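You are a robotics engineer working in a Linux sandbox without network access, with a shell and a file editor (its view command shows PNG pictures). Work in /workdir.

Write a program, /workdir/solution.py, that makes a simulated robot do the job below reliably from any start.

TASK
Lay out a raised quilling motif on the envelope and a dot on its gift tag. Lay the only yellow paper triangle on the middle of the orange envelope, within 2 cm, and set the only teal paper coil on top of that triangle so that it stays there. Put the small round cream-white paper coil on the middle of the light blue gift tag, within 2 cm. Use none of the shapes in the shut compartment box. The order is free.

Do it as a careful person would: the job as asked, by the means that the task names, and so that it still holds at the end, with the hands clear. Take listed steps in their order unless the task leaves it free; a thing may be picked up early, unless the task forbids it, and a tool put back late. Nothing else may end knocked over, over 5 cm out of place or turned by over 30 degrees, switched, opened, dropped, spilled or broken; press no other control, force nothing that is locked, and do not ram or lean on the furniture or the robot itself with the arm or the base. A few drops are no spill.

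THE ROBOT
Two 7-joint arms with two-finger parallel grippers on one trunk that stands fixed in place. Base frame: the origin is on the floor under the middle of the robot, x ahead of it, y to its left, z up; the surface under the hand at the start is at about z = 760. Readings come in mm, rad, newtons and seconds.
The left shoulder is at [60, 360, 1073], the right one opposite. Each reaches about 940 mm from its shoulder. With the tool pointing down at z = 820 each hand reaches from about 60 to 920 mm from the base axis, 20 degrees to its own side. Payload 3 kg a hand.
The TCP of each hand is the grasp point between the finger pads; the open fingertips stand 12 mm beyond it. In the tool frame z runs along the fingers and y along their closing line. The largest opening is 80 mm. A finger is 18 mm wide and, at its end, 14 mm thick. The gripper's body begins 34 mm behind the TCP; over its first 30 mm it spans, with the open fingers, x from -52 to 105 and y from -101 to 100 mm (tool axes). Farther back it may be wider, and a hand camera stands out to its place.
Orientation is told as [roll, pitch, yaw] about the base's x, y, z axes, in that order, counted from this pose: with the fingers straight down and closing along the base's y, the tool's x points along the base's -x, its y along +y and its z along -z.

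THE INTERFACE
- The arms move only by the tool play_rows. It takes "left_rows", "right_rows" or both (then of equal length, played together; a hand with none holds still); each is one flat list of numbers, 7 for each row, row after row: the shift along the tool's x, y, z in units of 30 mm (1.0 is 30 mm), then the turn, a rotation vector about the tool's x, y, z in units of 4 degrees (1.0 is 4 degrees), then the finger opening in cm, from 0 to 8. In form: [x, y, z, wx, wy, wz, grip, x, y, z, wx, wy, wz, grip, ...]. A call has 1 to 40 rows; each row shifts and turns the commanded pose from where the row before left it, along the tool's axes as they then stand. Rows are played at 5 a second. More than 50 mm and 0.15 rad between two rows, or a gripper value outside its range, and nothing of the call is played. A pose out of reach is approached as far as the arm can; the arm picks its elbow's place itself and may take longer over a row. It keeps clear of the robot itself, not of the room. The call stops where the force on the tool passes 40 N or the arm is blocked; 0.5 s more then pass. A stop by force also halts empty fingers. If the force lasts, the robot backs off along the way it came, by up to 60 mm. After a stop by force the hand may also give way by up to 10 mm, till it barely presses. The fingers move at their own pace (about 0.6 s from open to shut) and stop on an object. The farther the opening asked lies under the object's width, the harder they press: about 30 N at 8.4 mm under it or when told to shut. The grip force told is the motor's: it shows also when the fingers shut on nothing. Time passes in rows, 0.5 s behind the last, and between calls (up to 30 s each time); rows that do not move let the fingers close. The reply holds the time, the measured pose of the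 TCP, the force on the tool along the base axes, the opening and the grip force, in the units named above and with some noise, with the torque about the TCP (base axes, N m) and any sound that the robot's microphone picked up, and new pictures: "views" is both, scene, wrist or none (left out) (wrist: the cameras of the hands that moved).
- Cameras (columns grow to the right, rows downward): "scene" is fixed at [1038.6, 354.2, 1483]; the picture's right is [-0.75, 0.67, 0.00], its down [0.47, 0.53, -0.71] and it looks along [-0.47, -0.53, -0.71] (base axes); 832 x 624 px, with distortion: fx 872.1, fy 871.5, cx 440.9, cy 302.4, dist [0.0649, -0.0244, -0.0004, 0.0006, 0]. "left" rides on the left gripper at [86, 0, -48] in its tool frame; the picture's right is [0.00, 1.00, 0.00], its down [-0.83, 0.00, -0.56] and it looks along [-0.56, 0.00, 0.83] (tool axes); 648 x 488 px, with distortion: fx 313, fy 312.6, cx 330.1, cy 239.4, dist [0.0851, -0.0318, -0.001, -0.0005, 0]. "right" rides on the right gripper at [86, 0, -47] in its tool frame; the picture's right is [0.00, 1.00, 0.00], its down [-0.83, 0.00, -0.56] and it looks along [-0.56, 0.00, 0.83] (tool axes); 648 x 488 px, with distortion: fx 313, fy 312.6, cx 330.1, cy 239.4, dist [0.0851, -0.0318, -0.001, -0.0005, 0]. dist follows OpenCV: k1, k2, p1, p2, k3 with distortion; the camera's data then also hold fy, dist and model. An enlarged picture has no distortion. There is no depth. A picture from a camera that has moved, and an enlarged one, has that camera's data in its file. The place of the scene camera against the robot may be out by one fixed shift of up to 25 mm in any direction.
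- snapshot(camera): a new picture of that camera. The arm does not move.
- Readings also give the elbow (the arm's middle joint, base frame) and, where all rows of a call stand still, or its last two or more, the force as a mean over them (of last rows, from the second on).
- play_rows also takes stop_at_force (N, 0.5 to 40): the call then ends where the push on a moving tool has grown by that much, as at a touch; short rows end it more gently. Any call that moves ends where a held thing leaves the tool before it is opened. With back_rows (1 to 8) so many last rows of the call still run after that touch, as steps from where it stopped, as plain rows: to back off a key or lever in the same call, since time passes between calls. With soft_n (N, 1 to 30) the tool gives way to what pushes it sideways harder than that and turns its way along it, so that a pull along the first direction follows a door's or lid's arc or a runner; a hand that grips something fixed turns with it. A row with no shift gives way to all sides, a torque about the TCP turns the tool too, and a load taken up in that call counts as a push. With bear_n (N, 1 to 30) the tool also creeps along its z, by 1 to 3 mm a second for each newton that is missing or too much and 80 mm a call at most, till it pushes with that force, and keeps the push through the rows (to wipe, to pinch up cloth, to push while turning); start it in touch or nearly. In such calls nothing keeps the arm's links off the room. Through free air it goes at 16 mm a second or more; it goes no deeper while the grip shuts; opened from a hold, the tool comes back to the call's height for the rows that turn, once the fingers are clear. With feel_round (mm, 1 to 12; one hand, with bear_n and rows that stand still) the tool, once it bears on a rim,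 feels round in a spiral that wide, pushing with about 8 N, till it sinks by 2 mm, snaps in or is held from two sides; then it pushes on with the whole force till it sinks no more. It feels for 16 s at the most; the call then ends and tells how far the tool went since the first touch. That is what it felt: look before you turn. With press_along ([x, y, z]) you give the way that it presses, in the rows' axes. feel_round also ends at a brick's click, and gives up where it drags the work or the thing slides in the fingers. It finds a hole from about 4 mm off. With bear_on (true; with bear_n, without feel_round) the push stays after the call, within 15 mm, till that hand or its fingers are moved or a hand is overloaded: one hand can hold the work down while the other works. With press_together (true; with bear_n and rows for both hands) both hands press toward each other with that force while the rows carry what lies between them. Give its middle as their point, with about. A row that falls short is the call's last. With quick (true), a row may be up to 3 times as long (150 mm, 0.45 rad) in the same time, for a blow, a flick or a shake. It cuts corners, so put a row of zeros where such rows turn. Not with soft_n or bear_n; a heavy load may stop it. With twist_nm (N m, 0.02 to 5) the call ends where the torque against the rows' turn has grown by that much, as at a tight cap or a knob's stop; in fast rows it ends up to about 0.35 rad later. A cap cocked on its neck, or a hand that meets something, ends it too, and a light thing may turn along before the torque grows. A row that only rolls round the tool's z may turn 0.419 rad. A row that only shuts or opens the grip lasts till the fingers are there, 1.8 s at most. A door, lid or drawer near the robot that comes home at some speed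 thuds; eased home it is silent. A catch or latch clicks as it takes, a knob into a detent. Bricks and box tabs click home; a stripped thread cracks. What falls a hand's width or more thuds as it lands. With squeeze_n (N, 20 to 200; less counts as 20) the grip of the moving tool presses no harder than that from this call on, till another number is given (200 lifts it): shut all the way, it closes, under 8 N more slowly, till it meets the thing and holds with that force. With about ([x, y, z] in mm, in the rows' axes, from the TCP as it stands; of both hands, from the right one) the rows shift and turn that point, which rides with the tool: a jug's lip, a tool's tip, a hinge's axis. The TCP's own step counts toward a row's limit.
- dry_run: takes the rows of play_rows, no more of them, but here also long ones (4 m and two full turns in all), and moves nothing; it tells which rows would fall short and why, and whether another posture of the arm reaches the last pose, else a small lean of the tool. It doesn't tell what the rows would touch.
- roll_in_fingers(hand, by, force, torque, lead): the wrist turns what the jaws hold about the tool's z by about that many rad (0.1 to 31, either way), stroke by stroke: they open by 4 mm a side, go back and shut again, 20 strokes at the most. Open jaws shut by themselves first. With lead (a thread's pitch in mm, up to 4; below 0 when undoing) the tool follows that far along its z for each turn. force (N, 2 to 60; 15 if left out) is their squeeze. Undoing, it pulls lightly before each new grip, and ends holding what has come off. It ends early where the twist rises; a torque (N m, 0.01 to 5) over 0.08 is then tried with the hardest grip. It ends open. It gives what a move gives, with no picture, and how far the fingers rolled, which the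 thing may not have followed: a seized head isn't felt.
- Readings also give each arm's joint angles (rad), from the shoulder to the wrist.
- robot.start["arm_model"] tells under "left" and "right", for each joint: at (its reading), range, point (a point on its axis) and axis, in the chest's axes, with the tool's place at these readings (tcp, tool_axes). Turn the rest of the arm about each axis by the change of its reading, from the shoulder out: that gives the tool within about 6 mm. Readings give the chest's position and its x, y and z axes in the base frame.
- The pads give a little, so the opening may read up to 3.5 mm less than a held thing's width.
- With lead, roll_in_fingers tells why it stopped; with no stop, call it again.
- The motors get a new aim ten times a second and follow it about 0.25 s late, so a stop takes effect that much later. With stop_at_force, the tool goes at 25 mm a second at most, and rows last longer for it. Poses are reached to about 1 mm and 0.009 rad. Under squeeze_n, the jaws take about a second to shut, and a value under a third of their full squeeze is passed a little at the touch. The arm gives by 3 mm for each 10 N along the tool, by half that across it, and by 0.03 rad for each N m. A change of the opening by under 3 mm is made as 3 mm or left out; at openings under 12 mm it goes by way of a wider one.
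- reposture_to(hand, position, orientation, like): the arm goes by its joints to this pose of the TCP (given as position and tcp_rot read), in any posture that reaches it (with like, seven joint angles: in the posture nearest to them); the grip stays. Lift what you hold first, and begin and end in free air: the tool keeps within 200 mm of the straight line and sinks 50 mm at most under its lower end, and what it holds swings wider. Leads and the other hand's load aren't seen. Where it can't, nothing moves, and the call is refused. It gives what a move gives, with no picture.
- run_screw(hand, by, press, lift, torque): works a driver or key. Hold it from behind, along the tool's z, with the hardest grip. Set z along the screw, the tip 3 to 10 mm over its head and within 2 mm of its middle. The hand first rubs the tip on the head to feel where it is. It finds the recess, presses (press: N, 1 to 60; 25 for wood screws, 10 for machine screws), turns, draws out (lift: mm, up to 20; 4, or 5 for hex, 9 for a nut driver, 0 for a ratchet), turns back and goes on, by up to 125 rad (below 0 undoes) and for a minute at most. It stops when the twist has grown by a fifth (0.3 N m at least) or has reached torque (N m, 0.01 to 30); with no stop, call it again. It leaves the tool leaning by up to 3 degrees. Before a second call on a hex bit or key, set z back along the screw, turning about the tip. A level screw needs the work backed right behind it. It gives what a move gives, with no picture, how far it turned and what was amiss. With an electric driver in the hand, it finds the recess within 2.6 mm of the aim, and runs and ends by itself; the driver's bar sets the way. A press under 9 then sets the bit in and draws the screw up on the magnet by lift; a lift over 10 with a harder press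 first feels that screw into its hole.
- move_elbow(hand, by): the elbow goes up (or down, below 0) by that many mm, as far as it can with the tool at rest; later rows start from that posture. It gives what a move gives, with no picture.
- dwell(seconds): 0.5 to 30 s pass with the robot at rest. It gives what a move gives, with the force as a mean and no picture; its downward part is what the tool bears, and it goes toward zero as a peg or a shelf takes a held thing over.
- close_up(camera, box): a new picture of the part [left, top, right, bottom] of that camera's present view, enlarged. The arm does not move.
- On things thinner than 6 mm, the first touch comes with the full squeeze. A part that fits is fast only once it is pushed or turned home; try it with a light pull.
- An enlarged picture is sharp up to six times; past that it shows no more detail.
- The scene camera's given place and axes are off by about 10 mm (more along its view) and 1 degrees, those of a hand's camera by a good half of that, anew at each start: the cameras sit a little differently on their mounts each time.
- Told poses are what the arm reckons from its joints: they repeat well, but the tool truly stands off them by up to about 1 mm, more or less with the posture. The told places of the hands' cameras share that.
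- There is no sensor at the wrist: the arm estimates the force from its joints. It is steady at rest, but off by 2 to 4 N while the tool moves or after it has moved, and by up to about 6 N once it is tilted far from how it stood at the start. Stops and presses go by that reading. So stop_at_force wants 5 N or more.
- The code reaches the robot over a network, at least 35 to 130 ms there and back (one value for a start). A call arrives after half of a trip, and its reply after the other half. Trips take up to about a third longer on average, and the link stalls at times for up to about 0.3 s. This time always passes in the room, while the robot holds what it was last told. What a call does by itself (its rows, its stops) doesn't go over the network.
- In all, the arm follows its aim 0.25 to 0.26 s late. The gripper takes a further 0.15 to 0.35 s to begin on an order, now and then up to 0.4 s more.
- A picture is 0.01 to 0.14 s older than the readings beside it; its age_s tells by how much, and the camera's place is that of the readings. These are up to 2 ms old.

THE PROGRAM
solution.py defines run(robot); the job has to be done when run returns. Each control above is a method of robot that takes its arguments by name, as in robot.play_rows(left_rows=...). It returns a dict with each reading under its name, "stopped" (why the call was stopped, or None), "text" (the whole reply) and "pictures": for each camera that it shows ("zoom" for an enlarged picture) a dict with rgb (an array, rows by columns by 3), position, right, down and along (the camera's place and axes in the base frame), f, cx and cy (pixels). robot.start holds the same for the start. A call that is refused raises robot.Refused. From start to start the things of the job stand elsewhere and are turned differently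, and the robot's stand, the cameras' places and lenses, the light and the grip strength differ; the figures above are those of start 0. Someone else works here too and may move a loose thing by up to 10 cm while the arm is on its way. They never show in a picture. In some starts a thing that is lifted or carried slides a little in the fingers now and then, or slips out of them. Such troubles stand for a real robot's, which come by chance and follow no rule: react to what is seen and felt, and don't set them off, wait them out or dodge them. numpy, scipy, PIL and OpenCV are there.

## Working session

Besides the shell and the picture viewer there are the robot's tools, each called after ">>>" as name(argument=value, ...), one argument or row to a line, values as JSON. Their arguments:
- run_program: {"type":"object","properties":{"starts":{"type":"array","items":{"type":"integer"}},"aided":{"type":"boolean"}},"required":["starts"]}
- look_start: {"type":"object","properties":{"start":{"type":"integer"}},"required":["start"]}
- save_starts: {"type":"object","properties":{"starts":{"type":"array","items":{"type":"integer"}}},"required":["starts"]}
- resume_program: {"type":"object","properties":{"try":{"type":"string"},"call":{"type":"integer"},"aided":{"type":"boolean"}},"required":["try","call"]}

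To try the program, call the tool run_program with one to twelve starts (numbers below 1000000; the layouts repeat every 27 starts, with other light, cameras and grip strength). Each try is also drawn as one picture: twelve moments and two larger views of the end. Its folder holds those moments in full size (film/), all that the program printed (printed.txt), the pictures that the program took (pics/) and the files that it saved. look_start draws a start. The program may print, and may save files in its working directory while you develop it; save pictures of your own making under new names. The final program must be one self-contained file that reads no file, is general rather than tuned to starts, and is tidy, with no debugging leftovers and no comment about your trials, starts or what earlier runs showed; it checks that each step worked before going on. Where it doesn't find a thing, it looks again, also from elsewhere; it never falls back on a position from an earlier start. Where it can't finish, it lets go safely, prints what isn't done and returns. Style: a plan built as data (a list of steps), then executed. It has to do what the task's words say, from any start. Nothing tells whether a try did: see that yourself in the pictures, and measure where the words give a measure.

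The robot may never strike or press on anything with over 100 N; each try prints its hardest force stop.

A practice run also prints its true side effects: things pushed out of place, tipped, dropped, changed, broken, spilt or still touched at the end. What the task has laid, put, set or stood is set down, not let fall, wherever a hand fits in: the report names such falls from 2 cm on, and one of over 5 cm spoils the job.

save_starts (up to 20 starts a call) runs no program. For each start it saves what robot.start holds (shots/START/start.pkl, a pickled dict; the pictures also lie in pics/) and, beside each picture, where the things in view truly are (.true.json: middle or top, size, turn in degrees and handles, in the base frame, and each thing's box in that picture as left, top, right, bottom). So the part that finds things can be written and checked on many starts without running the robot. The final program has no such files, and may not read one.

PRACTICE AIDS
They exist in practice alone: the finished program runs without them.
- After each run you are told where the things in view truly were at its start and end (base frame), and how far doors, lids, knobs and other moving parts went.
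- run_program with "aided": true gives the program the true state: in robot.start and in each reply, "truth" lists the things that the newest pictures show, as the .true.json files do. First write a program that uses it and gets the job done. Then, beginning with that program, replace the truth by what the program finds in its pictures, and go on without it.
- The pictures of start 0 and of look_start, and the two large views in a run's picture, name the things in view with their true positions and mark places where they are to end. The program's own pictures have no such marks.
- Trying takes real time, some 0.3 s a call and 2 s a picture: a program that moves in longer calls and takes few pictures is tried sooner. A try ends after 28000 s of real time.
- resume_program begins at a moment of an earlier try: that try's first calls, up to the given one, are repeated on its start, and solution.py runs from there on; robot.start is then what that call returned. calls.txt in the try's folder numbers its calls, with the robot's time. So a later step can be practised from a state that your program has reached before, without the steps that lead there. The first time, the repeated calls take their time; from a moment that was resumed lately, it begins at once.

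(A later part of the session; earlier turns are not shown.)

>>> run_program(
  starts=[1,2,4,5,7,8],
  aided=true,
)

```text
start 1: the program ran to its end; ended at 149 s after 103 calls; force stops 0; side effects: none; picture: runs/006_start1/film.png
truly, at the start (base frame, mm): quilled triangle middle [507.0, 171.0, 762.0], turned 145.0 degrees; gift envelope middle [700.0, 0.0, 760.0], turned -91.0 degrees; quilled coil middle [580.0, 192.0, 762.0], turned -59.0 degrees; quilled coil middle [495.0, -119.0, 762.0], turned 112.0 degrees; gift tag middle [684.0, -214.0, 760.0], turned -41.0 degrees; craft glue tip cap middle [670.0, -300.0, 767.0], turned -90.0 degrees; quilled triangle middle [671.0, 143.0, 762.0], turned -90.0 degrees; orange envelope end middle [701.0, 74.0, 760.0], turned to 0.1 degrees (shut 0.0, open 70.0); craft glue nozzle middle [643.0, -22.0, 772.0], turned -20.0 degrees; gift tag middle [740.0, -400.0, 760.0], turned -82.0 degrees; craft glue bottle middle [628.0, -65.0, 772.0], turned -20.0 degrees; quilled triangle middle [753.0, 16.0, 762.0], turned -90.0 degrees; quilled triangle middle [773.0, 46.0, 762.0], turned -90.0 degrees; orange envelope end middle [699.0, -74.0, 761.0], turned to -0.6 degrees (shut 0.0, open 70.0); orange envelope flap middle [699.0, -84.0, 760.0], turned to -0.0 degrees (shut 0.0, open 178.0); quilled triangle middle [794.0, 28.0, 762.0], turned -90.0 degrees
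truly, at the end (base frame, mm): quilled triangle middle [698.0, 1.0, 764.0], turned 159.0 degrees; gift envelope middle [700.0, 0.0, 760.0], turned -91.0 degrees; quilled coil middle [700.0, 0.0, 769.0], turned -66.0 degrees; quilled coil middle [684.0, -214.0, 763.0], turned 112.0 degrees; gift tag middle [684.0, -214.0, 760.0], turned -41.0 degrees; craft glue tip cap middle [670.0, -300.0, 767.0], turned -90.0 degrees; craft glue bottle middle [628.0, -65.0, 772.0], turned -20.0 degrees; orange envelope flap middle [699.0, -84.0, 760.0], turned to -0.0 degrees (shut 0.0, open 178.0); orange envelope end middle [699.0, -74.0, 761.0], turned to -0.6 degrees (shut 0.0, open 70.0); craft glue nozzle middle [643.0, -22.0, 772.0], turned -20.0 degrees; gift tag middle [740.0, -400.0, 760.0], turned -82.0 degrees; quilled triangle middle [800.0, -50.0, 763.0], turned -90.0 degrees; quilled triangle middle [793.0, -24.0, 762.0], turned -90.0 degrees; quilled triangle middle [753.0, 16.0, 762.0], turned -90.0 degrees; quilled triangle middle [803.0, 5.0, 762.0], turned -90.0 degrees; quilled triangle middle [794.0, 28.0, 762.0], turned -90.0 degrees
truly, parts that move: orange envelope end turns from 0 (shut) to 70 (open) degrees: 0.1 at the start, 0 to 0.1 on the way, 0.1 at the end; orange envelope end turns from 0 (shut) to 70 (open) degrees: -0.6 at the start, -0.7 to -0.6 on the way, -0.6 at the end; orange envelope flap turns from 0 (shut) to 178 (open) degrees: -0 at the start, -0 to -0 on the way, -0 at the end; tweezer leg turns from 0 (shut) to 6 (open) degrees: -0 at the start, -0 to -0 on the way, -0 at the end; orange envelope end turns from 0 (shut) to 70 (open) degrees: -0.6 at the start, -0.6 to 0.1 on the way, -0.6 at the end; green envelope end turns from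 0 (shut) to 70 (open) degrees: 0.1 at the start, 0.1 to 0.1 on the way, 0.1 at the end; green envelope end turns from 0 (shut) to 70 (open) degrees: -0.6 at the start, -0.6 to -0.6 on the way, -0.6 at the end; green envelope end turns from 0 (shut) to 70 (open) degrees: 0.1 at the start, 0.1 to 0.1 on the way, 0.1 at the end
 t 120.5
right move [ 629. -214.  920.] err [ 0.1 -0.7  0.3] [ 0.002 -0.002  0.   ] F [1.2, 1.7, -1.8] w 79.9 0.0 None t 122.5
right move [ 545. -119.  830.] err [-0.2 -0.2  0.1] [ 0.    -0.002  0.   ] F [-1.3, -0.4, -0.8] w 79.9 0.0 None t 124.5
right move [ 495. -119.  805.] err [0.5 0.2 0.4] [ 0.    -0.004  0.   ] F [0.4, 2.3, 3.1] w 79.9 0.0 None t 125.8
right move [ 495. -119.  790.] err [0.2 0.7 0.2] [ 0.    -0.004  0.   ] F [0.2, -1.5, -1.5] w 21.8 0.0 None t 127.3
right move [ 495. -119.  775.] err [ 0.  -0.2  0. ] [ 0.    -0.004  0.   ] F [-1.8, 1.1, -1.1] w 21.8 0.1 None t 128.5
right move [ 495. -119.  769.] err [ 0.3 -0.2  3.3] [ 0.    -0.002  0.   ] F [-0.6, -0.2, 0.0] w 21.8 0.1 stopped in row 10 (right hand): the force on the tool changed by as much as was asked; the commanded pose now lies on the row's line, as far along as the tool got t 130.9
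right move [ 495.3 -119.2  773.4] err [-0.2 -0.1  0. ] [ 0.    -0.002  0.   ] F [-0.5, -1.2, 0.1] w 21.8 0.0 None t 131.9
right move [ 495.2 -119.2  773.4] err [-0.1  -0.05  0.  ] [ 0.    -0.002  0.   ] F [-0.5, -1.2, 0.1] w 5.9 29.3 None t 134.0
right move [ 495. -119.  807.] err [-0.2 -0.4 -0.4] [ 0.    -0.002  0.   ] F [0.1, 1.1, -1.0] w 5.9 30.7 None t 135.6
      * cream [495.0, -119.0, 763.0] 112.0 -> [495.0, -119.0, 796.0] 112.0 tilt 0
right move [ 684. -214.  807.] err [-0.2 -0.5 -0.2] [0. 0. 0.] F [-0.6, 1.6, -0.8] w 5.9 30.4 None t 138.6
      * cream [495.0, -119.0, 796.0] 112.0 -> [684.0, -214.0, 796.0] 112.0 tilt 0
right move [ 684. -214.  777.] err [ 0.   0.2 -0.1] [ 0.    -0.002  0.   ] F [-0.8, 2.5, 2.8] w 5.9 30.0 None t 140.1
      * cream [684.0, -214.0, 796.0] 112.0 -> [684.0, -214.0, 766.0] 112.0 tilt 0
right move [ 684. -214.  769.] err [0.2 0.  4.8] [0. 0. 0.] F [-1.5, 1.6, 1.6] w 5.9 30.3 stopped in row 12 (right hand): the force on the tool changed by as much as was asked; the commanded pose now lies on the row's line, as far along as the tool got t 143.0
      * cream [684.0, -214.0, 766.0] 112.0 -> [684.0, -214.0, 763.0] 112.0 tilt 0
right move [ 684.2 -214.   773.8] err [0.1 0.1 0. ] [0. 0. 0.] F [-1.4, 1.6, 1.3] w 18.1 0.1 None t 144.7
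right move [ 684. -214.  807.] err [ 0.   0.5 -0.8] [0. 0. 0.] F [0.8, -0.1, -1.8] w 18.1 0.0 None t 146.2
right move [ 684. -214.  840.] err [-0.5  0.3  0.1] [ 0.    -0.004  0.   ] F [-0.4, 0.7, -0.2] w 18.1 0.0 None t 147.4
right move [ 629. -214.  920.] err [0.3 0.1 0. ] [ 0.002  0.002 -0.   ] F [-0.7, 1.4, -0.5] w 18.1 0.0 None t 149.0

start 2: the program ran to its end; ended at 124 s after 79 calls; force stops 0; side effects: none; picture: runs/006_start2/film.png
truly, at the start (base frame, mm): quilled triangle middle [505.0, 98.0, 762.0], turned 17.0 degrees; gift envelope middle [700.0, 0.0, 760.0], turned -91.0 degrees; quilled coil middle [543.0, 94.0, 762.0], turned -75.0 degrees; quilled coil middle [436.0, -167.0, 762.0], turned -159.0 degrees; gift tag middle [594.0, -383.0, 760.0], turned -98.0 degrees; quilled triangle middle [671.0, 143.0, 762.0], turned -90.0 degrees; craft glue tip cap middle [670.0, -300.0, 767.0], turned -90.0 degrees; orange envelope end middle [701.0, 74.0, 760.0], turned to 0.1 degrees (shut 0.0, open 70.0); craft glue nozzle middle [643.0, -22.0, 772.0], turned -20.0 degrees; gift tag middle [740.0, -400.0, 760.0], turned -82.0 degrees; quilled triangle middle [773.0, 46.0, 762.0], turned -90.0 degrees; quilled triangle middle [753.0, 16.0, 762.0], turned -90.0 degrees; craft glue bottle middle [628.0, -65.0, 772.0], turned -20.0 degrees; tweezer leg middle [664.0, 394.0, 765.0], turned to -0.0 degrees (shut 0.0, open 6.0); craft tweezers middle [670.0, 394.0, 765.0], turned -78.0 degrees; quilled triangle middle [794.0, 28.0, 762.0], turned -90.0 degrees
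truly, at the end (base frame, mm): quilled triangle middle [695.0, 0.0, 764.0], turned -51.0 degrees; gift envelope middle [700.0, 0.0, 760.0], turned -91.0 degrees; quilled coil middle [692.0, 2.0, 769.0], turned -82.0 degrees; quilled coil middle [594.0, -383.0, 763.0], turned -159.0 degrees; gift tag middle [594.0, -383.0, 760.0], turned -98.0 degrees; craft glue tip cap middle [670.0, -300.0, 767.0], turned -90.0 degrees; gift tag middle [740.0, -400.0, 760.0], turned -82.0 degrees; green envelope end middle [646.0, -579.0, 760.0], turned to 0.1 degrees (shut 0.0, open 70.0); gift envelope middle [720.0, -575.0, 760.0], turned 3.0 degrees; green envelope end middle [794.0, -571.0, 761.0], turned to -0.6 degrees (shut 0.0, open 70.0); craft glue bottle middle [628.0, -65.0, 772.0], turned -20.0 degrees; orange envelope flap middle [699.0, -84.0, 760.0], turned to -0.0 degrees (shut 0.0, open 178.0); orange envelope end middle [699.0, -74.0, 761.0], turned to -0.6 degrees (shut 0.0, open 70.0); craft glue nozzle middle [643.0, -22.0, 772.0], turned -20.0 degrees; rubber stamp middle [935.0, -410.0, 794.0], turned -90.0 degrees; compartment box lid middle [818.0, 445.0, 783.0], turned to -0.0 degrees (shut 0.0, open 115.0)
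truly, parts that move: orange envelope end turns from 0 (shut) to 70 (open) degrees: 0.1 at the start, -0.6 to 0.1 on the way, -0.6 at the end; tweezer leg turns from 0 (shut) to 6 (open) degrees: -0 at the start, -0 to -0 on the way, -0 at the end; orange envelope end turns from 0 (shut) to 70 (open) degrees: 0.1 at the start, 0 to 0.1 on the way, 0.1 at the end; orange envelope end turns from 0 (shut) to 70 (open) degrees: -0.6 at the start, -1.1 to -0.6 on the way, -0.6 at the end; orange envelope flap turns from 0 (shut) to 178 (open) degrees: -0 at the start, -0 to -0 on the way, -0 at the end; green envelope end turns from 0 (shut) to 70 (open) degrees: 0.1 at the start, 0.1 to 0.1 on the way, 0.1 at the end; green envelope end turns from 0 (shut) to 70 (open) degrees: -0.6 at the start, -0.6 to -0.6 on the way, -0.6 at the end; green envelope end turns from 0 (shut) to 70 (open) degrees: 0.1 at the start, 0.1 to 0.1 on the way, 0.1 at the end
] [ 0.004 -0.002  0.   ] F [0.2, 0.5, -2.1] w 79.9 0.1 None t 92.8
right move [ 539. -383.  920.] err [-0.7 -0.4 -0.6] [0.004 0.    0.   ] F [0.2, 0.3, -0.3] w 79.9 0.1 None t 95.3
right move [ 486. -167.  830.] err [ 0.   0.2 -0.7] [0. 0. 0.] F [1.0, 0.3, -0.1] w 79.9 0.1 None t 97.7
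right move [ 436. -167.  805.] err [ 0.  -0.1  0.4] [ 0.002 -0.    -0.002] F [0.5, 0.3, 0.1] w 79.9 0.0 None t 99.0
right move [ 436. -167.  790.] err [-0.8 -0.1 -0.2] [ 0.     0.003 -0.002] F [0.6, 1.0, 0.1] w 21.8 0.2 None t 100.6
right move [ 436. -167.  775.] err [0.1 0.4 0.6] [ 0.     0.003 -0.002] F [0.8, 1.1, -1.0] w 21.8 0.0 None t 101.8
right move [ 436. -167.  769.] err [0.1 0.5 3.1] [ 0.     0.003 -0.002] F [-1.4, 1.1, 3.3] w 21.8 0.0 stopped in row 11 (right hand): the force on the tool changed by as much as was asked; the commanded pose now lies on the row's line, as far along as the tool got t 104.5
right move [ 436.1 -166.5  773.2] err [ 0.1 -0.2  0.1] [0. 0. 0.] F [0.2, 1.4, -1.1] w 21.8 0.0 None t 105.5
right move [ 436.2 -166.6  773.2] err [ 0.05 -0.1   0.05] [0. 0. 0.] F [0.3, 1.2, -1.0] w 6.2 25.2 None t 107.9
right move [ 436. -167.  807.] err [-0.3 -0.7 -0.7] [0. 0. 0.] F [-0.1, 1.4, -0.4] w 6.2 25.1 None t 109.5
      * cream [436.0, -167.0, 763.0] -159.0 -> [436.0, -168.0, 796.0] -159.0 tilt 0
right move [ 594. -383.  807.] err [-0.5  0.   1.2] [ 0.002 -0.    -0.   ] F [0.1, 0.6, -0.6] w 6.2 25.0 None t 113.2
      * cream [436.0, -168.0, 796.0] -159.0 -> [593.0, -383.0, 798.0] -159.0 tilt 0
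right move [ 594. -383.  777.] err [0.3 0.3 0.2] [0. 0. 0.] F [0.7, 0.2, 0.4] w 6.2 25.0 None t 114.8
      * cream [593.0, -383.0, 798.0] -159.0 -> [594.0, -383.0, 767.0] -159.0 tilt 0
right move [ 594. -383.  769.] err [0.3 0.2 4.4] [0. 0. 0.] F [0.8, 0.2, 0.4] w 6.2 25.0 stopped in row 12 (right hand): the force on the tool changed by as much as was asked; the commanded pose now lies on the row's line, as far along as the tool got t 117.8
      * cream [594.0, -383.0, 767.0] -159.0 -> [594.0, -383.0, 763.0] -159.0 tilt 0
right move [ 594.3 -382.8  773.4] err [0.1 0.  0. ] [0. 0. 0.] F [0.8, 0.2, 0.5] w 18.2 0.0 None t 119.5
right move [ 594. -383.  807.] err [-0.3  0.   0.4] [0. 0. 0.] F [-1.0, 0.1, -0.7] w 18.2 0.1 None t 121.1
right move [ 594. -383.  840.] err [ 0.2 -0.4 -0.2] [-0.    -0.004 -0.002] F [0.8, -0.3, -0.8] w 18.2 0.0 None t 122.3
right move [ 539. -383.  920.] err [-0.5  0.  -0.5] [-0.    -0.005 -0.002] F [1.0, 0.4, -0.7] w 18.2 0.1 None t 124.0

start 4: the program ran to its end; ended at 118 s after 79 calls; force stops 0; side effects: none; picture: runs/006_start4/film.png
truly, at the start (base frame, mm): quilled triangle middle [468.0, 66.0, 762.0], turned -90.0 degrees; gift envelope middle [650.0, 0.0, 760.0], turned -91.0 degrees; quilled coil middle [524.0, 25.0, 762.0], turned -76.0 degrees; quilled coil middle [333.0, -215.0, 762.0], turned -172.0 degrees; gift tag middle [565.0, -302.0, 760.0], turned -93.0 degrees; quilled triangle middle [621.0, 143.0, 762.0], turned -90.0 degrees; orange envelope end middle [651.0, 74.0, 760.0], turned to 0.1 degrees (shut 0.0, open 70.0); quilled triangle middle [723.0, 46.0, 762.0], turned -90.0 degrees; quilled triangle middle [703.0, 16.0, 762.0], turned -90.0 degrees; craft glue nozzle middle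 [593.0, -22.0, 772.0], turned -20.0 degrees; quilled triangle middle [744.0, 28.0, 762.0], turned -90.0 degrees; craft glue tip cap middle [620.0, -300.0, 767.0], turned -90.0 degrees; quilled triangle middle [753.0, 5.0, 762.0], turned -90.0 degrees; green envelope end middle [596.0, -579.0, 760.0], turned to 0.1 degrees (shut 0.0, open 70.0); gift tag middle [690.0, -400.0, 760.0], turned -82.0 degrees; quilled triangle middle [743.0, -24.0, 762.0], turned -90.0 degrees
truly, at the end (base frame, mm): quilled triangle middle [651.0, 0.0, 764.0], turned -88.0 degrees; gift envelope middle [650.0, 0.0, 760.0], turned -91.0 degrees; quilled coil middle [651.0, 3.0, 769.0], turned -76.0 degrees; quilled coil middle [565.0, -301.0, 763.0], turned -175.0 degrees; gift tag middle [565.0, -302.0, 760.0], turned -93.0 degrees; craft glue tip cap middle [620.0, -300.0, 767.0], turned -90.0 degrees; gift tag middle [690.0, -400.0, 760.0], turned -82.0 degrees; craft glue bottle middle [578.0, -65.0, 772.0], turned -20.0 degrees; craft tweezers middle [620.0, 394.0, 765.0], turned -78.0 degrees; tweezer leg middle [614.0, 394.0, 765.0], turned to -0.0 degrees (shut 0.0, open 6.0); orange envelope flap middle [649.0, -84.0, 760.0], turned to -0.0 degrees (shut 0.0, open 178.0); orange envelope end middle [649.0, -74.0, 761.0], turned to -0.6 degrees (shut 0.0, open 70.0); craft glue nozzle middle [593.0, -22.0, 772.0], turned -20.0 degrees; felt pen middle [626.0, 613.0, 765.0], turned -16.0 degrees; green envelope end middle [596.0, -579.0, 760.0], turned to 0.1 degrees (shut 0.0, open 70.0); gift envelope middle [670.0, -575.0, 760.0], turned 3.0 degrees
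truly, parts that move: orange envelope end turns from 0 (shut) to 70 (open) degrees: 0.1 at the start, -0.6 to 0.1 on the way, -0.6 at the end; green envelope end turns from 0 (shut) to 70 (open) degrees: 0.1 at the start, -0.6 to 0.1 on the way, 0.1 at the end; orange envelope end turns from 0 (shut) to 70 (open) degrees: 0.1 at the start, 0 to 0.1 on the way, 0.1 at the end; orange envelope end turns from 0 (shut) to 70 (open) degrees: -0.6 at the start, -0.6 to -0.6 on the way, -0.6 at the end; orange envelope flap turns from 0 (shut) to 178 (open) degrees: -0 at the start, -0 to -0 on the way, -0 at the end; tweezer leg turns from 0 (shut) to 6 (open) degrees: -0 at the start, -0 to -0 on the way, -0 at the end; orange envelope end turns from 0 (shut) to 70 (open) degrees: -1.1 at the start, -1.1 to -0.6 on the way, -0.6 at the end; compartment box lid turns from 0 (shut) to 115 (open) degrees: -0 at the start, -0 to -0 on the way, -0 at the end
80.2 0.1 None t 90.4
right move [ 510. -302.  920.] err [ 0.  -0.1  0.5] [ 0.    -0.002  0.002] F [-0.1, 0.6, -0.7] w 80.2 0.2 None t 92.6
right move [ 383. -215.  830.] err [-0.7  0.1  0.6] [ 0.    -0.004  0.   ] F [0.6, 0.3, 0.9] w 80.2 0.2 None t 94.6
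right move [ 333. -215.  805.] err [0.  0.7 0.3] [ 0.    -0.004  0.002] F [1.1, 0.1, 2.7] w 80.2 0.0 None t 96.0
right move [ 333. -215.  790.] err [0.3 0.  0.1] [-0.003 -0.003 -0.   ] F [0.7, -0.3, 2.2] w 21.7 0.1 None t 97.1
right move [ 333. -215.  775.] err [-0.2  0.3  0. ] [-0.002 -0.003 -0.   ] F [-0.9, -0.7, 2.7] w 21.7 0.1 None t 98.2
right move [ 333. -215.  769.] err [-0.3  0.1  3.3] [-0.002 -0.003 -0.   ] F [-0.3, -0.1, 2.1] w 21.7 0.4 stopped in row 7 (right hand): the force on the tool changed by as much as was asked; the commanded pose now lies on the row's line, as far along as the tool got t 100.2
right move [ 332.7 -214.9  773.4] err [-0.1 -0.4  0.1] [0. 0. 0.] F [-0.5, 0.0, 1.2] w 21.7 0.2 None t 101.2
right move [ 332.6 -215.1  773.4] err [-0.15 -0.2   0.05] [0. 0. 0.] F [-0.4, -0.1, 1.5] w 6.5 19.6 None t 103.3
right move [ 333. -215.  807.] err [ 0.7 -0.2 -0.3] [-0.001  0.    -0.   ] F [0.2, 0.4, -0.3] w 6.5 19.4 None t 104.8
      * cream [333.0, -215.0, 763.0] -175.0 -> [334.0, -215.0, 796.0] -175.0 tilt 0
right move [ 565. -302.  807.] err [-0.2 -0.5 -1.4] [0.002 0.005 0.001] F [0.3, 0.5, 1.5] w 6.5 19.9 None t 108.3
      * cream [334.0, -215.0, 796.0] -175.0 -> [565.0, -303.0, 795.0] -175.0 tilt 0
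right move [ 565. -302.  777.] err [-0.1  0.8  0.6] [0.004 0.005 0.001] F [-0.2, -2.3, 1.8] w 6.5 19.8 None t 109.7
      * cream [565.0, -303.0, 795.0] -175.0 -> [565.0, -301.0, 766.0] -175.0 tilt 0
right move [ 565. -302.  769.] err [-0.3  0.5  5. ] [0.004 0.005 0.001] F [-0.2, -1.4, 2.4] w 6.5 19.8 stopped in row 9 (right hand): the force on the tool changed by as much as was asked; the commanded pose now lies on the row's line, as far along as the tool got t 112.1
      * cream [565.0, -301.0, 766.0] -175.0 -> [565.0, -301.0, 763.0] -175.0 tilt 0
right move [ 564.7 -301.5  774. ] err [0. 0. 0.] [0. 0. 0.] F [-0.1, -1.3, 2.2] w 18.2 0.0 None t 113.9
right move [ 565. -302.  807.] err [ 0.1  0.1 -0.4] [0. 0. 0.] F [-0.8, 0.1, 0.9] w 18.2 0.0 None t 115.5
right move [ 565. -301.  840.] err [ 0.8 -0.1 -0.1] [0.002 0.002 0.001] F [-1.1, 0.6, -0.3] w 18.2 0.2 None t 116.6
right move [ 510. -302.  920.] err [-0.1  0.8  0.4] [-0.003 -0.005  0.002] F [-0.8, 2.6, -0.9] w 18.2 0.0 None t 118.2

start 5: the program ran to its end; ended at 154 s after 111 calls; force stops 0; side effects: teal coil tipped; picture: runs/006_start5/film.png
truly, at the start (base frame, mm): quilled triangle middle [384.0, 43.0, 762.0], turned -19.0 degrees; gift envelope middle [650.0, -50.0, 760.0], turned -91.0 degrees; quilled coil middle [487.0, -31.0, 762.0], turned 50.0 degrees; quilled coil middle [425.0, -171.0, 762.0], turned 102.0 degrees; gift tag middle [737.0, -293.0, 760.0], turned 45.0 degrees; quilled triangle middle [621.0, 93.0, 762.0], turned -90.0 degrees; craft glue tip cap middle [620.0, -350.0, 767.0], turned -90.0 degrees; orange envelope end middle [651.0, 24.0, 760.0], turned to 0.1 degrees (shut 0.0, open 70.0); craft glue bottle middle [578.0, -115.0, 772.0], turned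 -20.0 degrees; tweezer leg middle [614.0, 344.0, 765.0], turned to -0.0 degrees (shut 0.0, open 6.0); orange envelope flap middle [649.0, -134.0, 760.0], turned to -0.0 degrees (shut 0.0, open 178.0); craft glue nozzle middle [593.0, -72.0, 772.0], turned -20.0 degrees; quilled triangle middle [723.0, -5.0, 762.0], turned -90.0 degrees; craft tweezers middle [620.0, 344.0, 765.0], turned -78.0 degrees; orange envelope end middle [649.0, -124.0, 761.0], turned to -0.6 degrees (shut 0.0, open 70.0); quilled triangle middle [703.0, -34.0, 762.0], turned -90.0 degrees
truly, at the end (base frame, mm): quilled triangle middle [649.0, -50.0, 764.0], turned -50.0 degrees; gift envelope middle [650.0, -51.0, 760.0], turned -91.0 degrees; quilled coil middle [636.0, -60.0, 764.0], turned -119.0 degrees; quilled coil middle [738.0, -292.0, 763.0], turned 102.0 degrees; gift tag middle [737.0, -293.0, 760.0], turned 46.0 degrees; craft glue tip cap middle [620.0, -350.0, 767.0], turned -90.0 degrees; gift tag middle [690.0, -450.0, 760.0], turned -82.0 degrees; orange envelope flap middle [649.0, -135.0, 760.0], turned to -0.0 degrees (shut 0.0, open 178.0); orange envelope end middle [650.0, -125.0, 761.0], turned to -0.6 degrees (shut 0.0, open 70.0); craft glue bottle middle [578.0, -115.0, 772.0], turned -20.0 degrees; quilled triangle middle [750.0, -100.0, 763.0], turned -90.0 degrees; quilled triangle middle [743.0, -74.0, 762.0], turned -90.0 degrees; craft glue nozzle middle [593.0, -72.0, 772.0], turned -20.0 degrees; rubber stamp middle [885.0, -460.0, 794.0], turned -90.0 degrees; quilled triangle middle [753.0, -45.0, 762.0], turned -90.0 degrees; quilled triangle middle [703.0, -34.0, 762.0], turned -90.0 degrees
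truly, parts that move: orange envelope end turns from 0 (shut) to 70 (open) degrees: 0.1 at the start, 0.1 to 0.1 on the way, 0.1 at the end; tweezer leg turns from 0 (shut) to 6 (open) degrees: -0 at the start, -0 to -0 on the way, -0 at the end; orange envelope flap turns from 0 (shut) to 178 (open) degrees: -0 at the start, -0 to -0 on the way, -0 at the end; orange envelope end turns from 0 (shut) to 70 (open) degrees: -0.6 at the start, -1.1 to -0.6 on the way, -0.6 at the end; orange envelope end turns from 0 (shut) to 70 (open) degrees: 0.1 at the start, -0.6 to 0.1 on the way, -0.6 at the end; green envelope end turns from 0 (shut) to 70 (open) degrees: -0.6 at the start, -0.6 to -0.6 on the way, -0.6 at the end; orange envelope end turns from 0 (shut) to 70 (open) degrees: 0 at the start, 0 to 0.1 on the way, 0.1 at the end; orange envelope end turns from 0 (shut) to 70 (open) degrees: -1.1 at the start, -1.1 to -0.6 on the way, -0.6 at the end
80.1 0.1 None t 123.9
right move [ 682. -293.  920.] err [-0.1 -1.3  0.6] [ 0.002 -0.002  0.   ] F [0.2, 2.1, -1.2] w 80.1 0.1 None t 126.5
right move [ 475. -171.  830.] err [ 0.   1.  -0.1] [ 0.002 -0.004  0.   ] F [1.2, 0.8, 0.5] w 80.1 0.1 None t 129.2
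right move [ 425. -171.  805.] err [-0.2  0.3 -0.7] [ 0.002 -0.004  0.   ] F [1.3, 1.5, -0.7] w 80.1 0.0 None t 130.4
right move [ 425. -171.  790.] err [ 0.1 -0.3  0. ] [ 0.002 -0.002 -0.002] F [0.6, 2.2, -1.0] w 21.8 0.1 None t 132.0
right move [ 425. -171.  775.] err [ 0.4 -0.1 -0.1] [ 0.002 -0.002 -0.002] F [0.7, 0.6, -1.2] w 21.8 0.0 None t 133.2
right move [ 425. -171.  769.] err [0.3 0.8 3.4] [ 0.002 -0.    -0.002] F [0.1, 1.7, 0.2] w 21.8 0.1 stopped in row 7 (right hand): the force on the tool changed by as much as was asked; the commanded pose now lies on the row's line, as far along as the tool got t 135.1
right move [ 425.3 -170.2  773.5] err [ 0.1  0.3 -0.2] [-0.    -0.002 -0.   ] F [0.0, 2.0, -0.5] w 21.8 0.1 None t 136.1
right move [ 425.4 -170.   773.4] err [-0.05  0.15 -0.1 ] [-0.    -0.002 -0.   ] F [-0.2, 2.0, -0.4] w 6.0 21.3 None t 137.8
right move [ 425. -171.  807.] err [-0.5 -0.5 -0.4] [0. 0. 0.] F [0.4, 0.9, -0.6] w 6.0 21.0 None t 139.4
      * cream [425.0, -170.0, 763.0] 102.0 -> [424.0, -171.0, 796.0] 102.0 tilt 0
right move [ 737. -293.  807.] err [0.  0.4 0.7] [-0.002 -0.002 -0.   ] F [-0.9, 0.8, -0.2] w 6.0 20.9 None t 143.6
      * cream [424.0, -171.0, 796.0] 102.0 -> [737.0, -292.0, 797.0] 102.0 tilt 0
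right move [ 737. -293.  777.] err [0.2 0.7 0. ] [-0.    -0.002 -0.   ] F [-0.9, 2.2, -0.2] w 6.0 21.2 None t 145.2
      * cream [737.0, -292.0, 797.0] 102.0 -> [737.0, -292.0, 767.0] 102.0 tilt 0
right move [ 737. -293.  769.] err [0.9 0.6 4.2] [0. 0. 0.] F [-0.1, 1.5, -0.5] w 6.0 20.7 stopped in row 12 (right hand): the force on the tool changed by as much as was asked; the commanded pose now lies on the row's line, as far along as the tool got t 148.3
      * cream [737.0, -292.0, 767.0] 102.0 -> [738.0, -292.0, 763.0] 102.0 tilt 0
right move [ 737.9 -292.4  773.2] err [0. 0. 0.] [0. 0. 0.] F [0.2, 1.5, -1.0] w 17.9 0.0 None t 149.9
right move [ 737. -293.  807.] err [-0.1  0.1  0.5] [0. 0. 0.] F [0.9, 1.2, -0.8] w 17.9 0.0 None t 151.5
right move [ 738. -292.  840.] err [-0.5  0.2  0.5] [ 0.002 -0.    -0.002] F [0.2, 1.7, -1.2] w 17.9 0.1 None t 152.6
right move [ 682. -293.  920.] err [ 0.  -0.4 -0.7] [ 0.002 -0.002 -0.002] F [0.5, 1.5, 0.3] w 17.9 0.1 None t 154.3

start 7: the program ran to its end; ended at 142 s after 91 calls; force stops 0; side effects: none; picture: runs/006_start7/film.png
truly, at the start (base frame, mm): quilled triangle middle [643.0, 175.0, 762.0], turned -169.0 degrees; gift envelope middle [750.0, 0.0, 760.0], turned -91.0 degrees; quilled coil middle [673.0, 201.0, 762.0], turned -8.0 degrees; quilled coil middle [389.0, -226.0, 762.0], turned 155.0 degrees; gift tag middle [704.0, -160.0, 760.0], turned 178.0 degrees; quilled triangle middle [721.0, 143.0, 762.0], turned -90.0 degrees; tweezer leg middle [714.0, 394.0, 765.0], turned to -0.0 degrees (shut 0.0, open 6.0); craft tweezers middle [720.0, 394.0, 765.0], turned -78.0 degrees; orange envelope end middle [751.0, 74.0, 760.0], turned to 0.1 degrees (shut 0.0, open 70.0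); quilled triangle middle [823.0, 367.0, 766.0], turned -90.0 degrees; craft glue tip cap middle [720.0, -300.0, 767.0], turned -90.0 degrees; quilled triangle middle [825.0, 394.0, 766.0], turned -90.0 degrees; craft glue bottle middle [678.0, -65.0, 772.0], turned -20.0 degrees; quilled triangle middle [848.0, 365.0, 766.0], turned -90.0 degrees; craft glue nozzle middle [693.0, -22.0, 772.0], turned -20.0 degrees; quilled triangle middle [825.0, 431.0, 766.0], turned -90.0 degrees
truly, at the end (base frame, mm): quilled triangle middle [746.0, 0.0, 764.0], turned -178.0 degrees; gift envelope middle [751.0, 0.0, 760.0], turned -91.0 degrees; quilled coil middle [748.0, -2.0, 769.0], turned -7.0 degrees; quilled coil middle [704.0, -160.0, 763.0], turned 155.0 degrees; gift tag middle [704.0, -160.0, 760.0], turned 178.0 degrees; craft glue bottle middle [678.0, -65.0, 772.0], turned -20.0 degrees; orange envelope flap middle [750.0, -84.0, 760.0], turned to -0.0 degrees (shut 0.0, open 178.0); craft glue nozzle middle [693.0, -22.0, 772.0], turned -20.0 degrees; orange envelope end middle [750.0, -74.0, 761.0], turned to -0.7 degrees (shut 0.0, open 70.0); craft glue tip cap middle [720.0, -300.0, 767.0], turned -90.0 degrees; quilled triangle middle [850.0, -50.0, 763.0], turned -90.0 degrees; quilled triangle middle [803.0, 16.0, 762.0], turned -90.0 degrees; quilled triangle middle [843.0, -24.0, 762.0], turned -90.0 degrees; orange envelope end middle [752.0, 74.0, 760.0], turned to 0.1 degrees (shut 0.0, open 70.0); quilled triangle middle [853.0, 5.0, 762.0], turned -90.0 degrees; quilled triangle middle [823.0, 46.0, 762.0], turned -90.0 degrees
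truly, parts that move: tweezer leg turns from 0 (shut) to 6 (open) degrees: -0 at the start, -0 to -0 on the way, -0 at the end; orange envelope end turns from 0 (shut) to 70 (open) degrees: 0.1 at the start, -0.7 to 0.1 on the way, -0.7 at the end; orange envelope flap turns from 0 (shut) to 178 (open) degrees: -0 at the start, -0 to -0 on the way, -0 at the end; orange envelope end turns from 0 (shut) to 70 (open) degrees: -0.6 at the start, -0.6 to -0.6 on the way, -0.6 at the end; orange envelope end turns from 0 (shut) to 70 (open) degrees: 0.1 at the start, 0 to 0.1 on the way, 0.1 at the end; green envelope end turns from 0 (shut) to 70 (open) degrees: 0.1 at the start, 0.1 to 0.1 on the way, 0.1 at the end; orange envelope end turns from 0 (shut) to 70 (open) degrees: -1.1 at the start, -1.1 to -0.6 on the way, -0.7 at the end
0.0 None t 109.8
right move [ 649. -160.  920.] err [ 0.3 -0.5 -0.1] [-0.002  0.003  0.   ] F [-0.3, -0.7, 0.9] w 80.0 0.1 None t 112.7
right move [ 439. -226.  830.] err [-0.7  0.   0.6] [-0.002  0.002 -0.002] F [0.3, 0.4, 1.1] w 80.0 0.0 None t 115.1
right move [ 389. -226.  805.] err [ 0.5 -0.3  0.4] [-0.002  0.    -0.002] F [0.8, -0.8, 0.7] w 80.0 0.1 None t 116.5
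right move [ 389. -226.  790.] err [-0.1  0.2  0.4] [ 0.004  0.002 -0.002] F [0.9, -0.3, 1.2] w 22.1 0.1 None t 118.2
right move [ 389. -226.  775.] err [-0.2 -0.4  0.1] [ 0.005  0.002 -0.002] F [-0.2, -0.7, 1.5] w 22.1 0.1 None t 119.5
right move [ 389. -226.  769.] err [0.2 0.3 3.5] [ 0.004  0.002 -0.002] F [-0.1, -1.0, 1.2] w 22.1 0.0 stopped in row 7 (right hand): the force on the tool changed by as much as was asked; the commanded pose now lies on the row's line, as far along as the tool got t 121.5
right move [ 389.2 -225.7  773.6] err [ 0.1  0.  -0.1] [0. 0. 0.] F [0.2, -1.2, 0.7] w 22.1 0.2 None t 122.5
right move [ 389.2 -225.7  773.6] err [-0.05  0.   -0.05] [0. 0. 0.] F [0.2, -1.2, 0.7] w 6.2 20.1 None t 124.4
right move [ 389. -226.  807.] err [-0.9  0.2 -0.2] [0. 0. 0.] F [1.0, -0.1, -0.3] w 6.2 20.9 None t 126.0
      * cream [389.0, -225.0, 763.0] 155.0 -> [388.0, -225.0, 796.0] 155.0 tilt 0
right move [ 704. -160.  807.] err [-1.   1.2 -0.3] [-0.004 -0.002  0.   ] F [-0.7, -1.1, 1.2] w 6.2 21.0 None t 130.4
      * cream [388.0, -225.0, 796.0] 155.0 -> [703.0, -158.0, 796.0] 155.0 tilt 0
right move [ 704. -160.  777.] err [ 0.3 -0.5  0.3] [-0.004 -0.002  0.   ] F [-0.1, -1.8, 0.7] w 6.2 21.0 None t 131.9
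      * cream [703.0, -158.0, 796.0] 155.0 -> [704.0, -160.0, 766.0] 155.0 tilt 0
right move [ 704. -160.  769.] err [ 0.2 -0.2  4.6] [-0.004 -0.002  0.   ] F [0.0, -1.0, 1.4] w 6.2 21.4 stopped in row 12 (right hand): the force on the tool changed by as much as was asked; the commanded pose now lies on the row's line, as far along as the tool got t 134.9
      * cream [704.0, -160.0, 766.0] 155.0 -> [704.0, -160.0, 763.0] 155.0 tilt 0
right move [ 704.2 -160.2  773.6] err [0.1 0.1 0. ] [0. 0. 0.] F [0.2, -0.9, 1.0] w 18.2 0.0 None t 136.9
right move [ 704. -160.  807.] err [-0.1 -0.3 -0.3] [0. 0. 0.] F [-0.1, -0.1, -0.5] w 18.2 0.0 None t 138.5
right move [ 704. -160.  840.] err [ 0.1 -0.3 -0.2] [ 0.     0.    -0.002] F [1.6, 0.2, -0.8] w 18.2 0.0 None t 139.8
right move [ 649. -160.  920.] err [-0.5 -0.3  0. ] [ 0.     0.    -0.002] F [1.6, 0.3, 1.2] w 18.2 0.0 None t 141.6

start 8: the program ran to its end; ended at 124 s after 79 calls; force stops 0; side effects: none; picture: runs/006_start8/film.png
truly, at the start (base frame, mm): quilled triangle middle [591.0, 129.0, 762.0], turned -43.0 degrees; gift envelope middle [700.0, 0.0, 760.0], turned -91.0 degrees; quilled coil middle [561.0, 276.0, 762.0], turned 33.0 degrees; quilled coil middle [394.0, -180.0, 762.0], turned -64.0 degrees; gift tag middle [800.0, -210.0, 760.0], turned -153.0 degrees; craft glue bottle middle [628.0, -65.0, 772.0], turned -20.0 degrees; craft glue tip cap middle [670.0, -300.0, 767.0], turned -90.0 degrees; craft glue nozzle middle [643.0, -22.0, 772.0], turned -20.0 degrees; orange envelope flap middle [699.0, -84.0, 760.0], turned to -0.0 degrees (shut 0.0, open 178.0); orange envelope end middle [699.0, -74.0, 761.0], turned to -0.6 degrees (shut 0.0, open 70.0); quilled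 triangle middle [671.0, 143.0, 762.0], turned -90.0 degrees; gift tag middle [740.0, -400.0, 760.0], turned -82.0 degrees; quilled triangle middle [800.0, -50.0, 763.0], turned -90.0 degrees; quilled triangle middle [753.0, 16.0, 762.0], turned -90.0 degrees; orange envelope end middle [701.0, 74.0, 760.0], turned to 0.1 degrees (shut 0.0, open 70.0); quilled triangle middle [793.0, -24.0, 762.0], turned -90.0 degrees
truly, at the end (base frame, mm): quilled triangle middle [701.0, 0.0, 764.0], turned -41.0 degrees; gift envelope middle [700.0, 0.0, 760.0], turned -91.0 degrees; quilled coil middle [700.0, 1.0, 769.0], turned 33.0 degrees; quilled coil middle [801.0, -209.0, 763.0], turned -64.0 degrees; gift tag middle [801.0, -210.0, 760.0], turned -153.0 degrees; craft glue tip cap middle [670.0, -300.0, 767.0], turned -90.0 degrees; orange envelope flap middle [699.0, -84.0, 760.0], turned to -0.0 degrees (shut 0.0, open 178.0); orange envelope end middle [699.0, -74.0, 761.0], turned to -0.6 degrees (shut 0.0, open 70.0); quilled triangle middle [800.0, -50.0, 763.0], turned -90.0 degrees; craft glue bottle middle [628.0, -65.0, 772.0], turned -20.0 degrees; gift tag middle [740.0, -400.0, 760.0], turned -82.0 degrees; quilled triangle middle [793.0, -24.0, 762.0], turned -90.0 degrees; craft glue nozzle middle [643.0, -22.0, 772.0], turned -20.0 degrees; quilled triangle middle [803.0, 5.0, 762.0], turned -90.0 degrees; quilled triangle middle [753.0, 16.0, 762.0], turned -90.0 degrees; quilled triangle middle [794.0, 28.0, 762.0], turned -90.0 degrees
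truly, parts that move: orange envelope flap turns from 0 (shut) to 178 (open) degrees: -0 at the start, -0 to -0 on the way, -0 at the end; orange envelope end turns from 0 (shut) to 70 (open) degrees: -0.6 at the start, -1.1 to -0.6 on the way, -0.6 at the end; orange envelope end turns from 0 (shut) to 70 (open) degrees: 0.1 at the start, 0 to 0.1 on the way, 0.1 at the end; tweezer leg turns from 0 (shut) to 6 (open) degrees: -0 at the start, -0 to -0 on the way, -0 at the end; orange envelope end turns from 0 (shut) to 70 (open) degrees: -0.6 at the start, -0.6 to 0.1 on the way, -0.6 at the end; green envelope end turns from 0 (shut) to 70 (open) degrees: 0.1 at the start, 0.1 to 0.1 on the way, 0.1 at the end; green envelope end turns from 0 (shut) to 70 (open) degrees: -0.6 at the start, -0.6 to -0.6 on the way, -0.6 at the end; green envelope end turns from 0 (shut) to 70 (open) degrees: 0.1 at the start, 0.1 to 0.1 on the way, 0.1 at the end
.0] w 80.0 0.0 None t 91.3
right move [ 745. -210.  920.] err [ 0.6  0.8 -0.1] [-0.004 -0.002  0.002] F [1.1, 1.1, -0.8] w 80.0 0.0 None t 94.5
right move [ 444. -180.  830.] err [ 0.3 -0.5  0. ] [-0.002 -0.003  0.002] F [0.6, 1.4, -1.6] w 80.0 0.1 None t 97.5
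right move [ 394. -180.  805.] err [-0.2 -0.8 -0.7] [-0.002 -0.003  0.002] F [-0.5, 2.8, 2.2] w 80.0 0.1 None t 98.8
right move [ 394. -180.  790.] err [-0.2 -0.8 -1.1] [-0.004  0.     0.   ] F [1.1, 1.8, 1.2] w 21.8 0.1 None t 100.3
right move [ 394. -180.  775.] err [0.5 0.5 1. ] [-0.004  0.     0.   ] F [-1.3, 1.0, 0.9] w 21.8 0.0 None t 101.5
right move [ 394. -180.  769.] err [0.5 0.6 3.7] [-0.004  0.     0.   ] F [-0.5, 0.2, 1.6] w 21.8 0.0 stopped in row 8 (right hand): the force on the tool changed by as much as was asked; the commanded pose now lies on the row's line, as far along as the tool got t 103.8
right move [ 394.5 -179.4  773.8] err [-0.2  0.  -0.1] [0. 0. 0.] F [-0.5, 0.4, 0.7] w 21.8 0.1 None t 104.7
right move [ 394.4 -179.4  773.8] err [-0.1   0.   -0.05] [0. 0. 0.] F [-0.4, 0.1, 1.0] w 6.2 28.3 None t 107.1
right move [ 394. -180.  807.] err [ 0.2 -0.1 -0.4] [-0.    -0.    -0.002] F [0.7, 1.4, -0.6] w 6.2 28.1 None t 108.7
      * cream [394.0, -180.0, 763.0] -64.0 -> [394.0, -180.0, 796.0] -64.0 tilt 0
right move [ 800. -210.  807.] err [-1.3  0.7 -0.1] [-0.001  0.002 -0.001] F [-1.0, 1.8, 0.9] w 6.2 27.8 None t 113.7
      * cream [394.0, -180.0, 796.0] -64.0 -> [798.0, -209.0, 796.0] -64.0 tilt 0
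right move [ 800. -210.  777.] err [0.5 0.6 0.6] [-0.001  0.    -0.001] F [-0.1, 2.9, 2.2] w 6.2 27.8 None t 115.1
      * cream [798.0, -209.0, 796.0] -64.0 -> [800.0, -209.0, 766.0] -64.0 tilt 0
right move [ 800. -210.  769.] err [1.  0.2 5.1] [-0.001  0.    -0.001] F [0.2, 3.8, 1.7] w 6.2 27.4 stopped in row 13 (right hand): the force on the tool changed by as much as was asked; the commanded pose now lies on the row's line, as far along as the tool got t 118.4
      * cream [800.0, -209.0, 766.0] -64.0 -> [801.0, -210.0, 763.0] -64.0 tilt 0
right move [ 801.  -209.8  774.1] err [0.1 0.  0. ] [0. 0. 0.] F [0.0, 4.1, 1.6] w 18.2 0.0 None t 120.0
right move [ 800. -210.  807.] err [-0.7  0.1 -0.4] [0. 0. 0.] F [-0.3, 1.9, 1.2] w 18.2 0.1 None t 121.6
right move [ 801. -209.  840.] err [-0.5 -0.5  0.2] [ 0.007 -0.005 -0.002] F [-1.6, 2.5, 0.5] w 18.2 0.1 None t 122.8
right move [ 745. -210.  920.] err [-0.3 -1.   0.1] [ 0.007 -0.005 -0.002] F [0.2, 1.6, 0.6] w 18.2 0.0 None t 124.4
```

```bash
cd /workdir; for s in 1 5 7; do echo == $s; grep -n -B2 -A3 -i "left the\|leaves\|no longer\|slip\|held" runs/006_start$s/printed.txt | sed 's/err.*\] F/F/' | cut -c1-260 | head -40; done
```

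```text
== 1
18-left move [508.6 169.9 807. ] F [0.3, -0.4, -1.4] w 12.2 18.9 None t 38.1
19-      * tri [508.0, 173.0, 763.0] 122.0 -> [508.0, 172.0, 796.0] 122.0 tilt 0
20:left move [700.   0. 807.] F [1.0, 0.6, -0.7] w 0.0 3.6 stopped in row 10 (left hand): the held thing left the tool; the commanded pose is now the measured one t 40.5
21-      * tri [508.0, 172.0, 796.0] 122.0 -> [708.0, -44.0, 764.0] -164.0 tilt 0
22-left move [754.7 -26.1 830. ] F [0.3, -0.4, -0.9] w 0.0 3.5 None t 43.1
23-left move [708. -44. 805.] F [1.7, 0.3, -0.5] w 0.0 3.2 None t 44.3
--
30-left move [709.9 -43.4 807. ] F [1.3, -0.3, -1.2] w 11.8 18.2 None t 54.0
31-      * tri [708.0, -42.0, 764.0] -180.0 -> [708.0, -42.0, 797.0] -180.0 tilt 4
32:left move [700.   0. 807.] F [1.9, -1.3, -0.4] w 0.4 0.1 stopped in row 4 (left hand): the held thing left the tool; the commanded pose is now the measured one t 55.4
33-      * tri [708.0, -42.0, 797.0] -180.0 -> [704.0, -2.0, 764.0] 180.0 tilt 0
34-left move [753.8   2.4 830. ] F [0.2, -0.5, -0.7] w 0.0 4.7 None t 56.8
35-left move [704.  -2. 805.] F [1.8, -0.3, -0.6] w 0.0 4.6 None t 58.1
== 5
19-left move [383.3 140.1 807. ] F [0.2, -2.8, -0.9] w 12.1 21.1 None t 37.9
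20-      * tri [384.0, 138.0, 763.0] -57.0 -> [383.0, 138.0, 796.0] -57.0 tilt 1
21:left move [650. -50. 807.] F [0.2, 0.7, -0.1] w 0.0 15.7 stopped in row 17 (left hand): the held thing left the tool; the commanded pose is now the measured one t 41.8
22-      * tri [383.0, 138.0, 796.0] -57.0 -> [612.0, -25.0, 764.0] -52.0 tilt 0
23-left move [658.7  -7.1 830. ] F [0.2, -1.4, 0.1] w 0.0 16.4 None t 44.4
24-left move [612. -25. 805.] F [0.2, -1.1, 1.2] w 0.0 16.0 None t 45.7
--
51-left move [648.7 -48.5 807. ] F [0.2, 0.2, -0.1] w 7.3 20.5 None t 80.5
52-      * teal [487.0, -31.0, 797.0] 50.0 -> [649.0, -48.0, 796.0] 50.0 tilt 0
53:left move [648.7 -48.5 783. ] F [1.0, -0.9, 1.4] w 0.0 15.5 stopped in row 4 (left hand): the held thing left the tool; the commanded pose is now the measured one t 82.3
54-      * teal [649.0, -48.0, 796.0] 50.0 -> [635.0, -59.0, 764.0] -119.0 tilt 180
55:left move [648.7 -48.5 775. ] F [1.3, -0.6, 1.1] w 0.0 16.3 stopped in row 1 (left hand): the held thing left the tool; the commanded pose is now the measured one t 82.8
56-left move [648.6 -48.9 783. ] F [0.0, -0.5, 1.1] w 12.1 0.0 None t 84.7
57-left move [648.7 -48.5 807. ] F [-0.4, -1.4, -0.4] w 12.1 0.1 None t 86.1
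58-left move [685. -59. 830.] F [-0.5, -0.3, -0.3] w 12.1 0.0 None t 87.2
== 7
36-left move [673. 201. 807.] F [-0.7, 0.4, -2.4] w 7.3 21.1 None t 65.2
37-      * teal [673.0, 201.0, 763.0] -9.0 -> [673.0, 201.0, 796.0] -9.0 tilt 0
38:left move [748.   1. 807.] F [-0.9, 1.4, -0.4] w 0.0 16.4 stopped in row 12 (left hand): the held thing left the tool; the commanded pose is now the measured one t 68.2
39-      * teal [672.0, 201.0, 796.0] -9.0 -> [764.0, 22.0, 764.0] -11.0 tilt 0
40-left move [814.  22. 830.] F [-1.7, 1.2, 0.5] w 0.0 15.9 None t 69.6
41-left move [764.  22. 805.] F [-1.3, 0.5, 0.0] w 0.0 16.0 None t 71.2
```

```bash
cd /workdir; for s in 1 2 4 5 7 8; do echo == $s; grep "\*" runs/006_start$s/printed.txt | grep -v cream | awk '{$1=$1};1' | sed 's/\.0//g' | head -4; done; sed -n 8,14p runs/006_start5/printed.txt | sed 's/err.*\] F/F/' | cut -c1-160; grep -h "\* tri" runs/006_start1/printed.txt | sed 's/\.0//g' | tail -n +4
```

```text
== 1
* tri [507, 171, 762] 145 -> [508, 173, 763] 122 tilt 0
* tri [508, 173, 763] 122 -> [508, 172, 796] 122 tilt 0
* tri [508, 172, 796] 122 -> [708, -44, 764] -164 tilt 0
* tri [708, -44, 764] -164 -> [708, -42, 764] -180 tilt 4
== 2
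* teal [543, 94, 762] -75 -> [596, 120, 762] -82 tilt 0
* tri [505, 98, 762] 17 -> [498, 97, 763] -52 tilt 1
* tri [498, 97, 763] -52 -> [497, 97, 796] -52 tilt 1
* tri [497, 97, 796] -52 -> [693, 0, 797] -52 tilt 1
== 4
* tri [468, 66, 762] -90 -> [383, 52, 763] -91 tilt 0
* tri [383, 52, 763] -91 -> [377, 51, 763] -91 tilt 0
* tri [377, 51, 763] -91 -> [378, 53, 763] -89 tilt 0
* tri [378, 53, 763] -89 -> [377, 54, 797] -89 tilt 0
== 5
* tri [384, 43, 762] -19 -> [385, 139, 762] -33 tilt 0
* tri [385, 139, 762] -33 -> [384, 138, 763] -57 tilt 1
* tri [384, 138, 763] -57 -> [383, 138, 796] -57 tilt 1
* tri [383, 138, 796] -57 -> [612, -25, 764] -52 tilt 0
== 7
* tri [643, 175, 762] -169 -> [640, 176, 763] 179 tilt 0
* tri [640, 176, 763] 179 -> [641, 176, 796] 179 tilt 0
* tri [641, 176, 796] 179 -> [745, 1, 796] 179 tilt 0
* tri [745, 1, 796] 179 -> [746, 1, 767] 179 tilt 0
== 8
* tri [591, 129, 762] -43 -> [590, 131, 763] -41 tilt 0
* tri [590, 131, 763] -41 -> [590, 131, 796] -41 tilt 0
* tri [590, 131, 796] -41 -> [700, 1, 796] -41 tilt 0
* tri [700, 1, 796] -41 -> [701, 1, 767] -41 tilt 0
      * tri [384.0, 43.0, 762.0] -19.0 -> [385.0, 139.0, 762.0] -33.0 tilt 0
left move [405. 139. 900.] F [0.7, -1.6, 0.2] w 80.1 0.2 None t 21.9
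left move [578. -50. 950.] F [0.8, 1.1, 0.9] w 80.1 0.2 None t 24.5
left move [429.1 115.5 830. ] F [0.4, 0.0, -1.2] w 80.1 0.1 None t 27.1
left move [385. 139. 805.] F [0.3, -2.9, 1.5] w 80.1 0.0 None t 28.4
left move [383.3 140.1 790. ] F [-0.7, -0.2, -0.1] w 32.1 0.0 None t 30.0
left move [383.3 140.1 775. ] F [-2.9, -3.1, -0.7] w 32.1 0.0 None t 31.1
      * tri [708, -44, 764] -164 -> [708, -42, 764] -180 tilt 4
      * tri [708, -42, 764] -180 -> [708, -42, 797] -180 tilt 4
      * tri [708, -42, 797] -180 -> [704, -2, 764] 180 tilt 0
      * tri [704, -2, 764] 180 -> [704, 0, 764] 159 tilt 1
      * tri [704, 0, 764] 159 -> [704, 0, 797] 159 tilt 1
      * tri [704, 0, 797] 159 -> [698, 2, 796] 159 tilt 1
      * tri [698, 2, 796] 159 -> [698, 2, 768] 159 tilt 1
      * tri [698, 2, 768] 159 -> [698, 1, 764] 159 tilt 1
```

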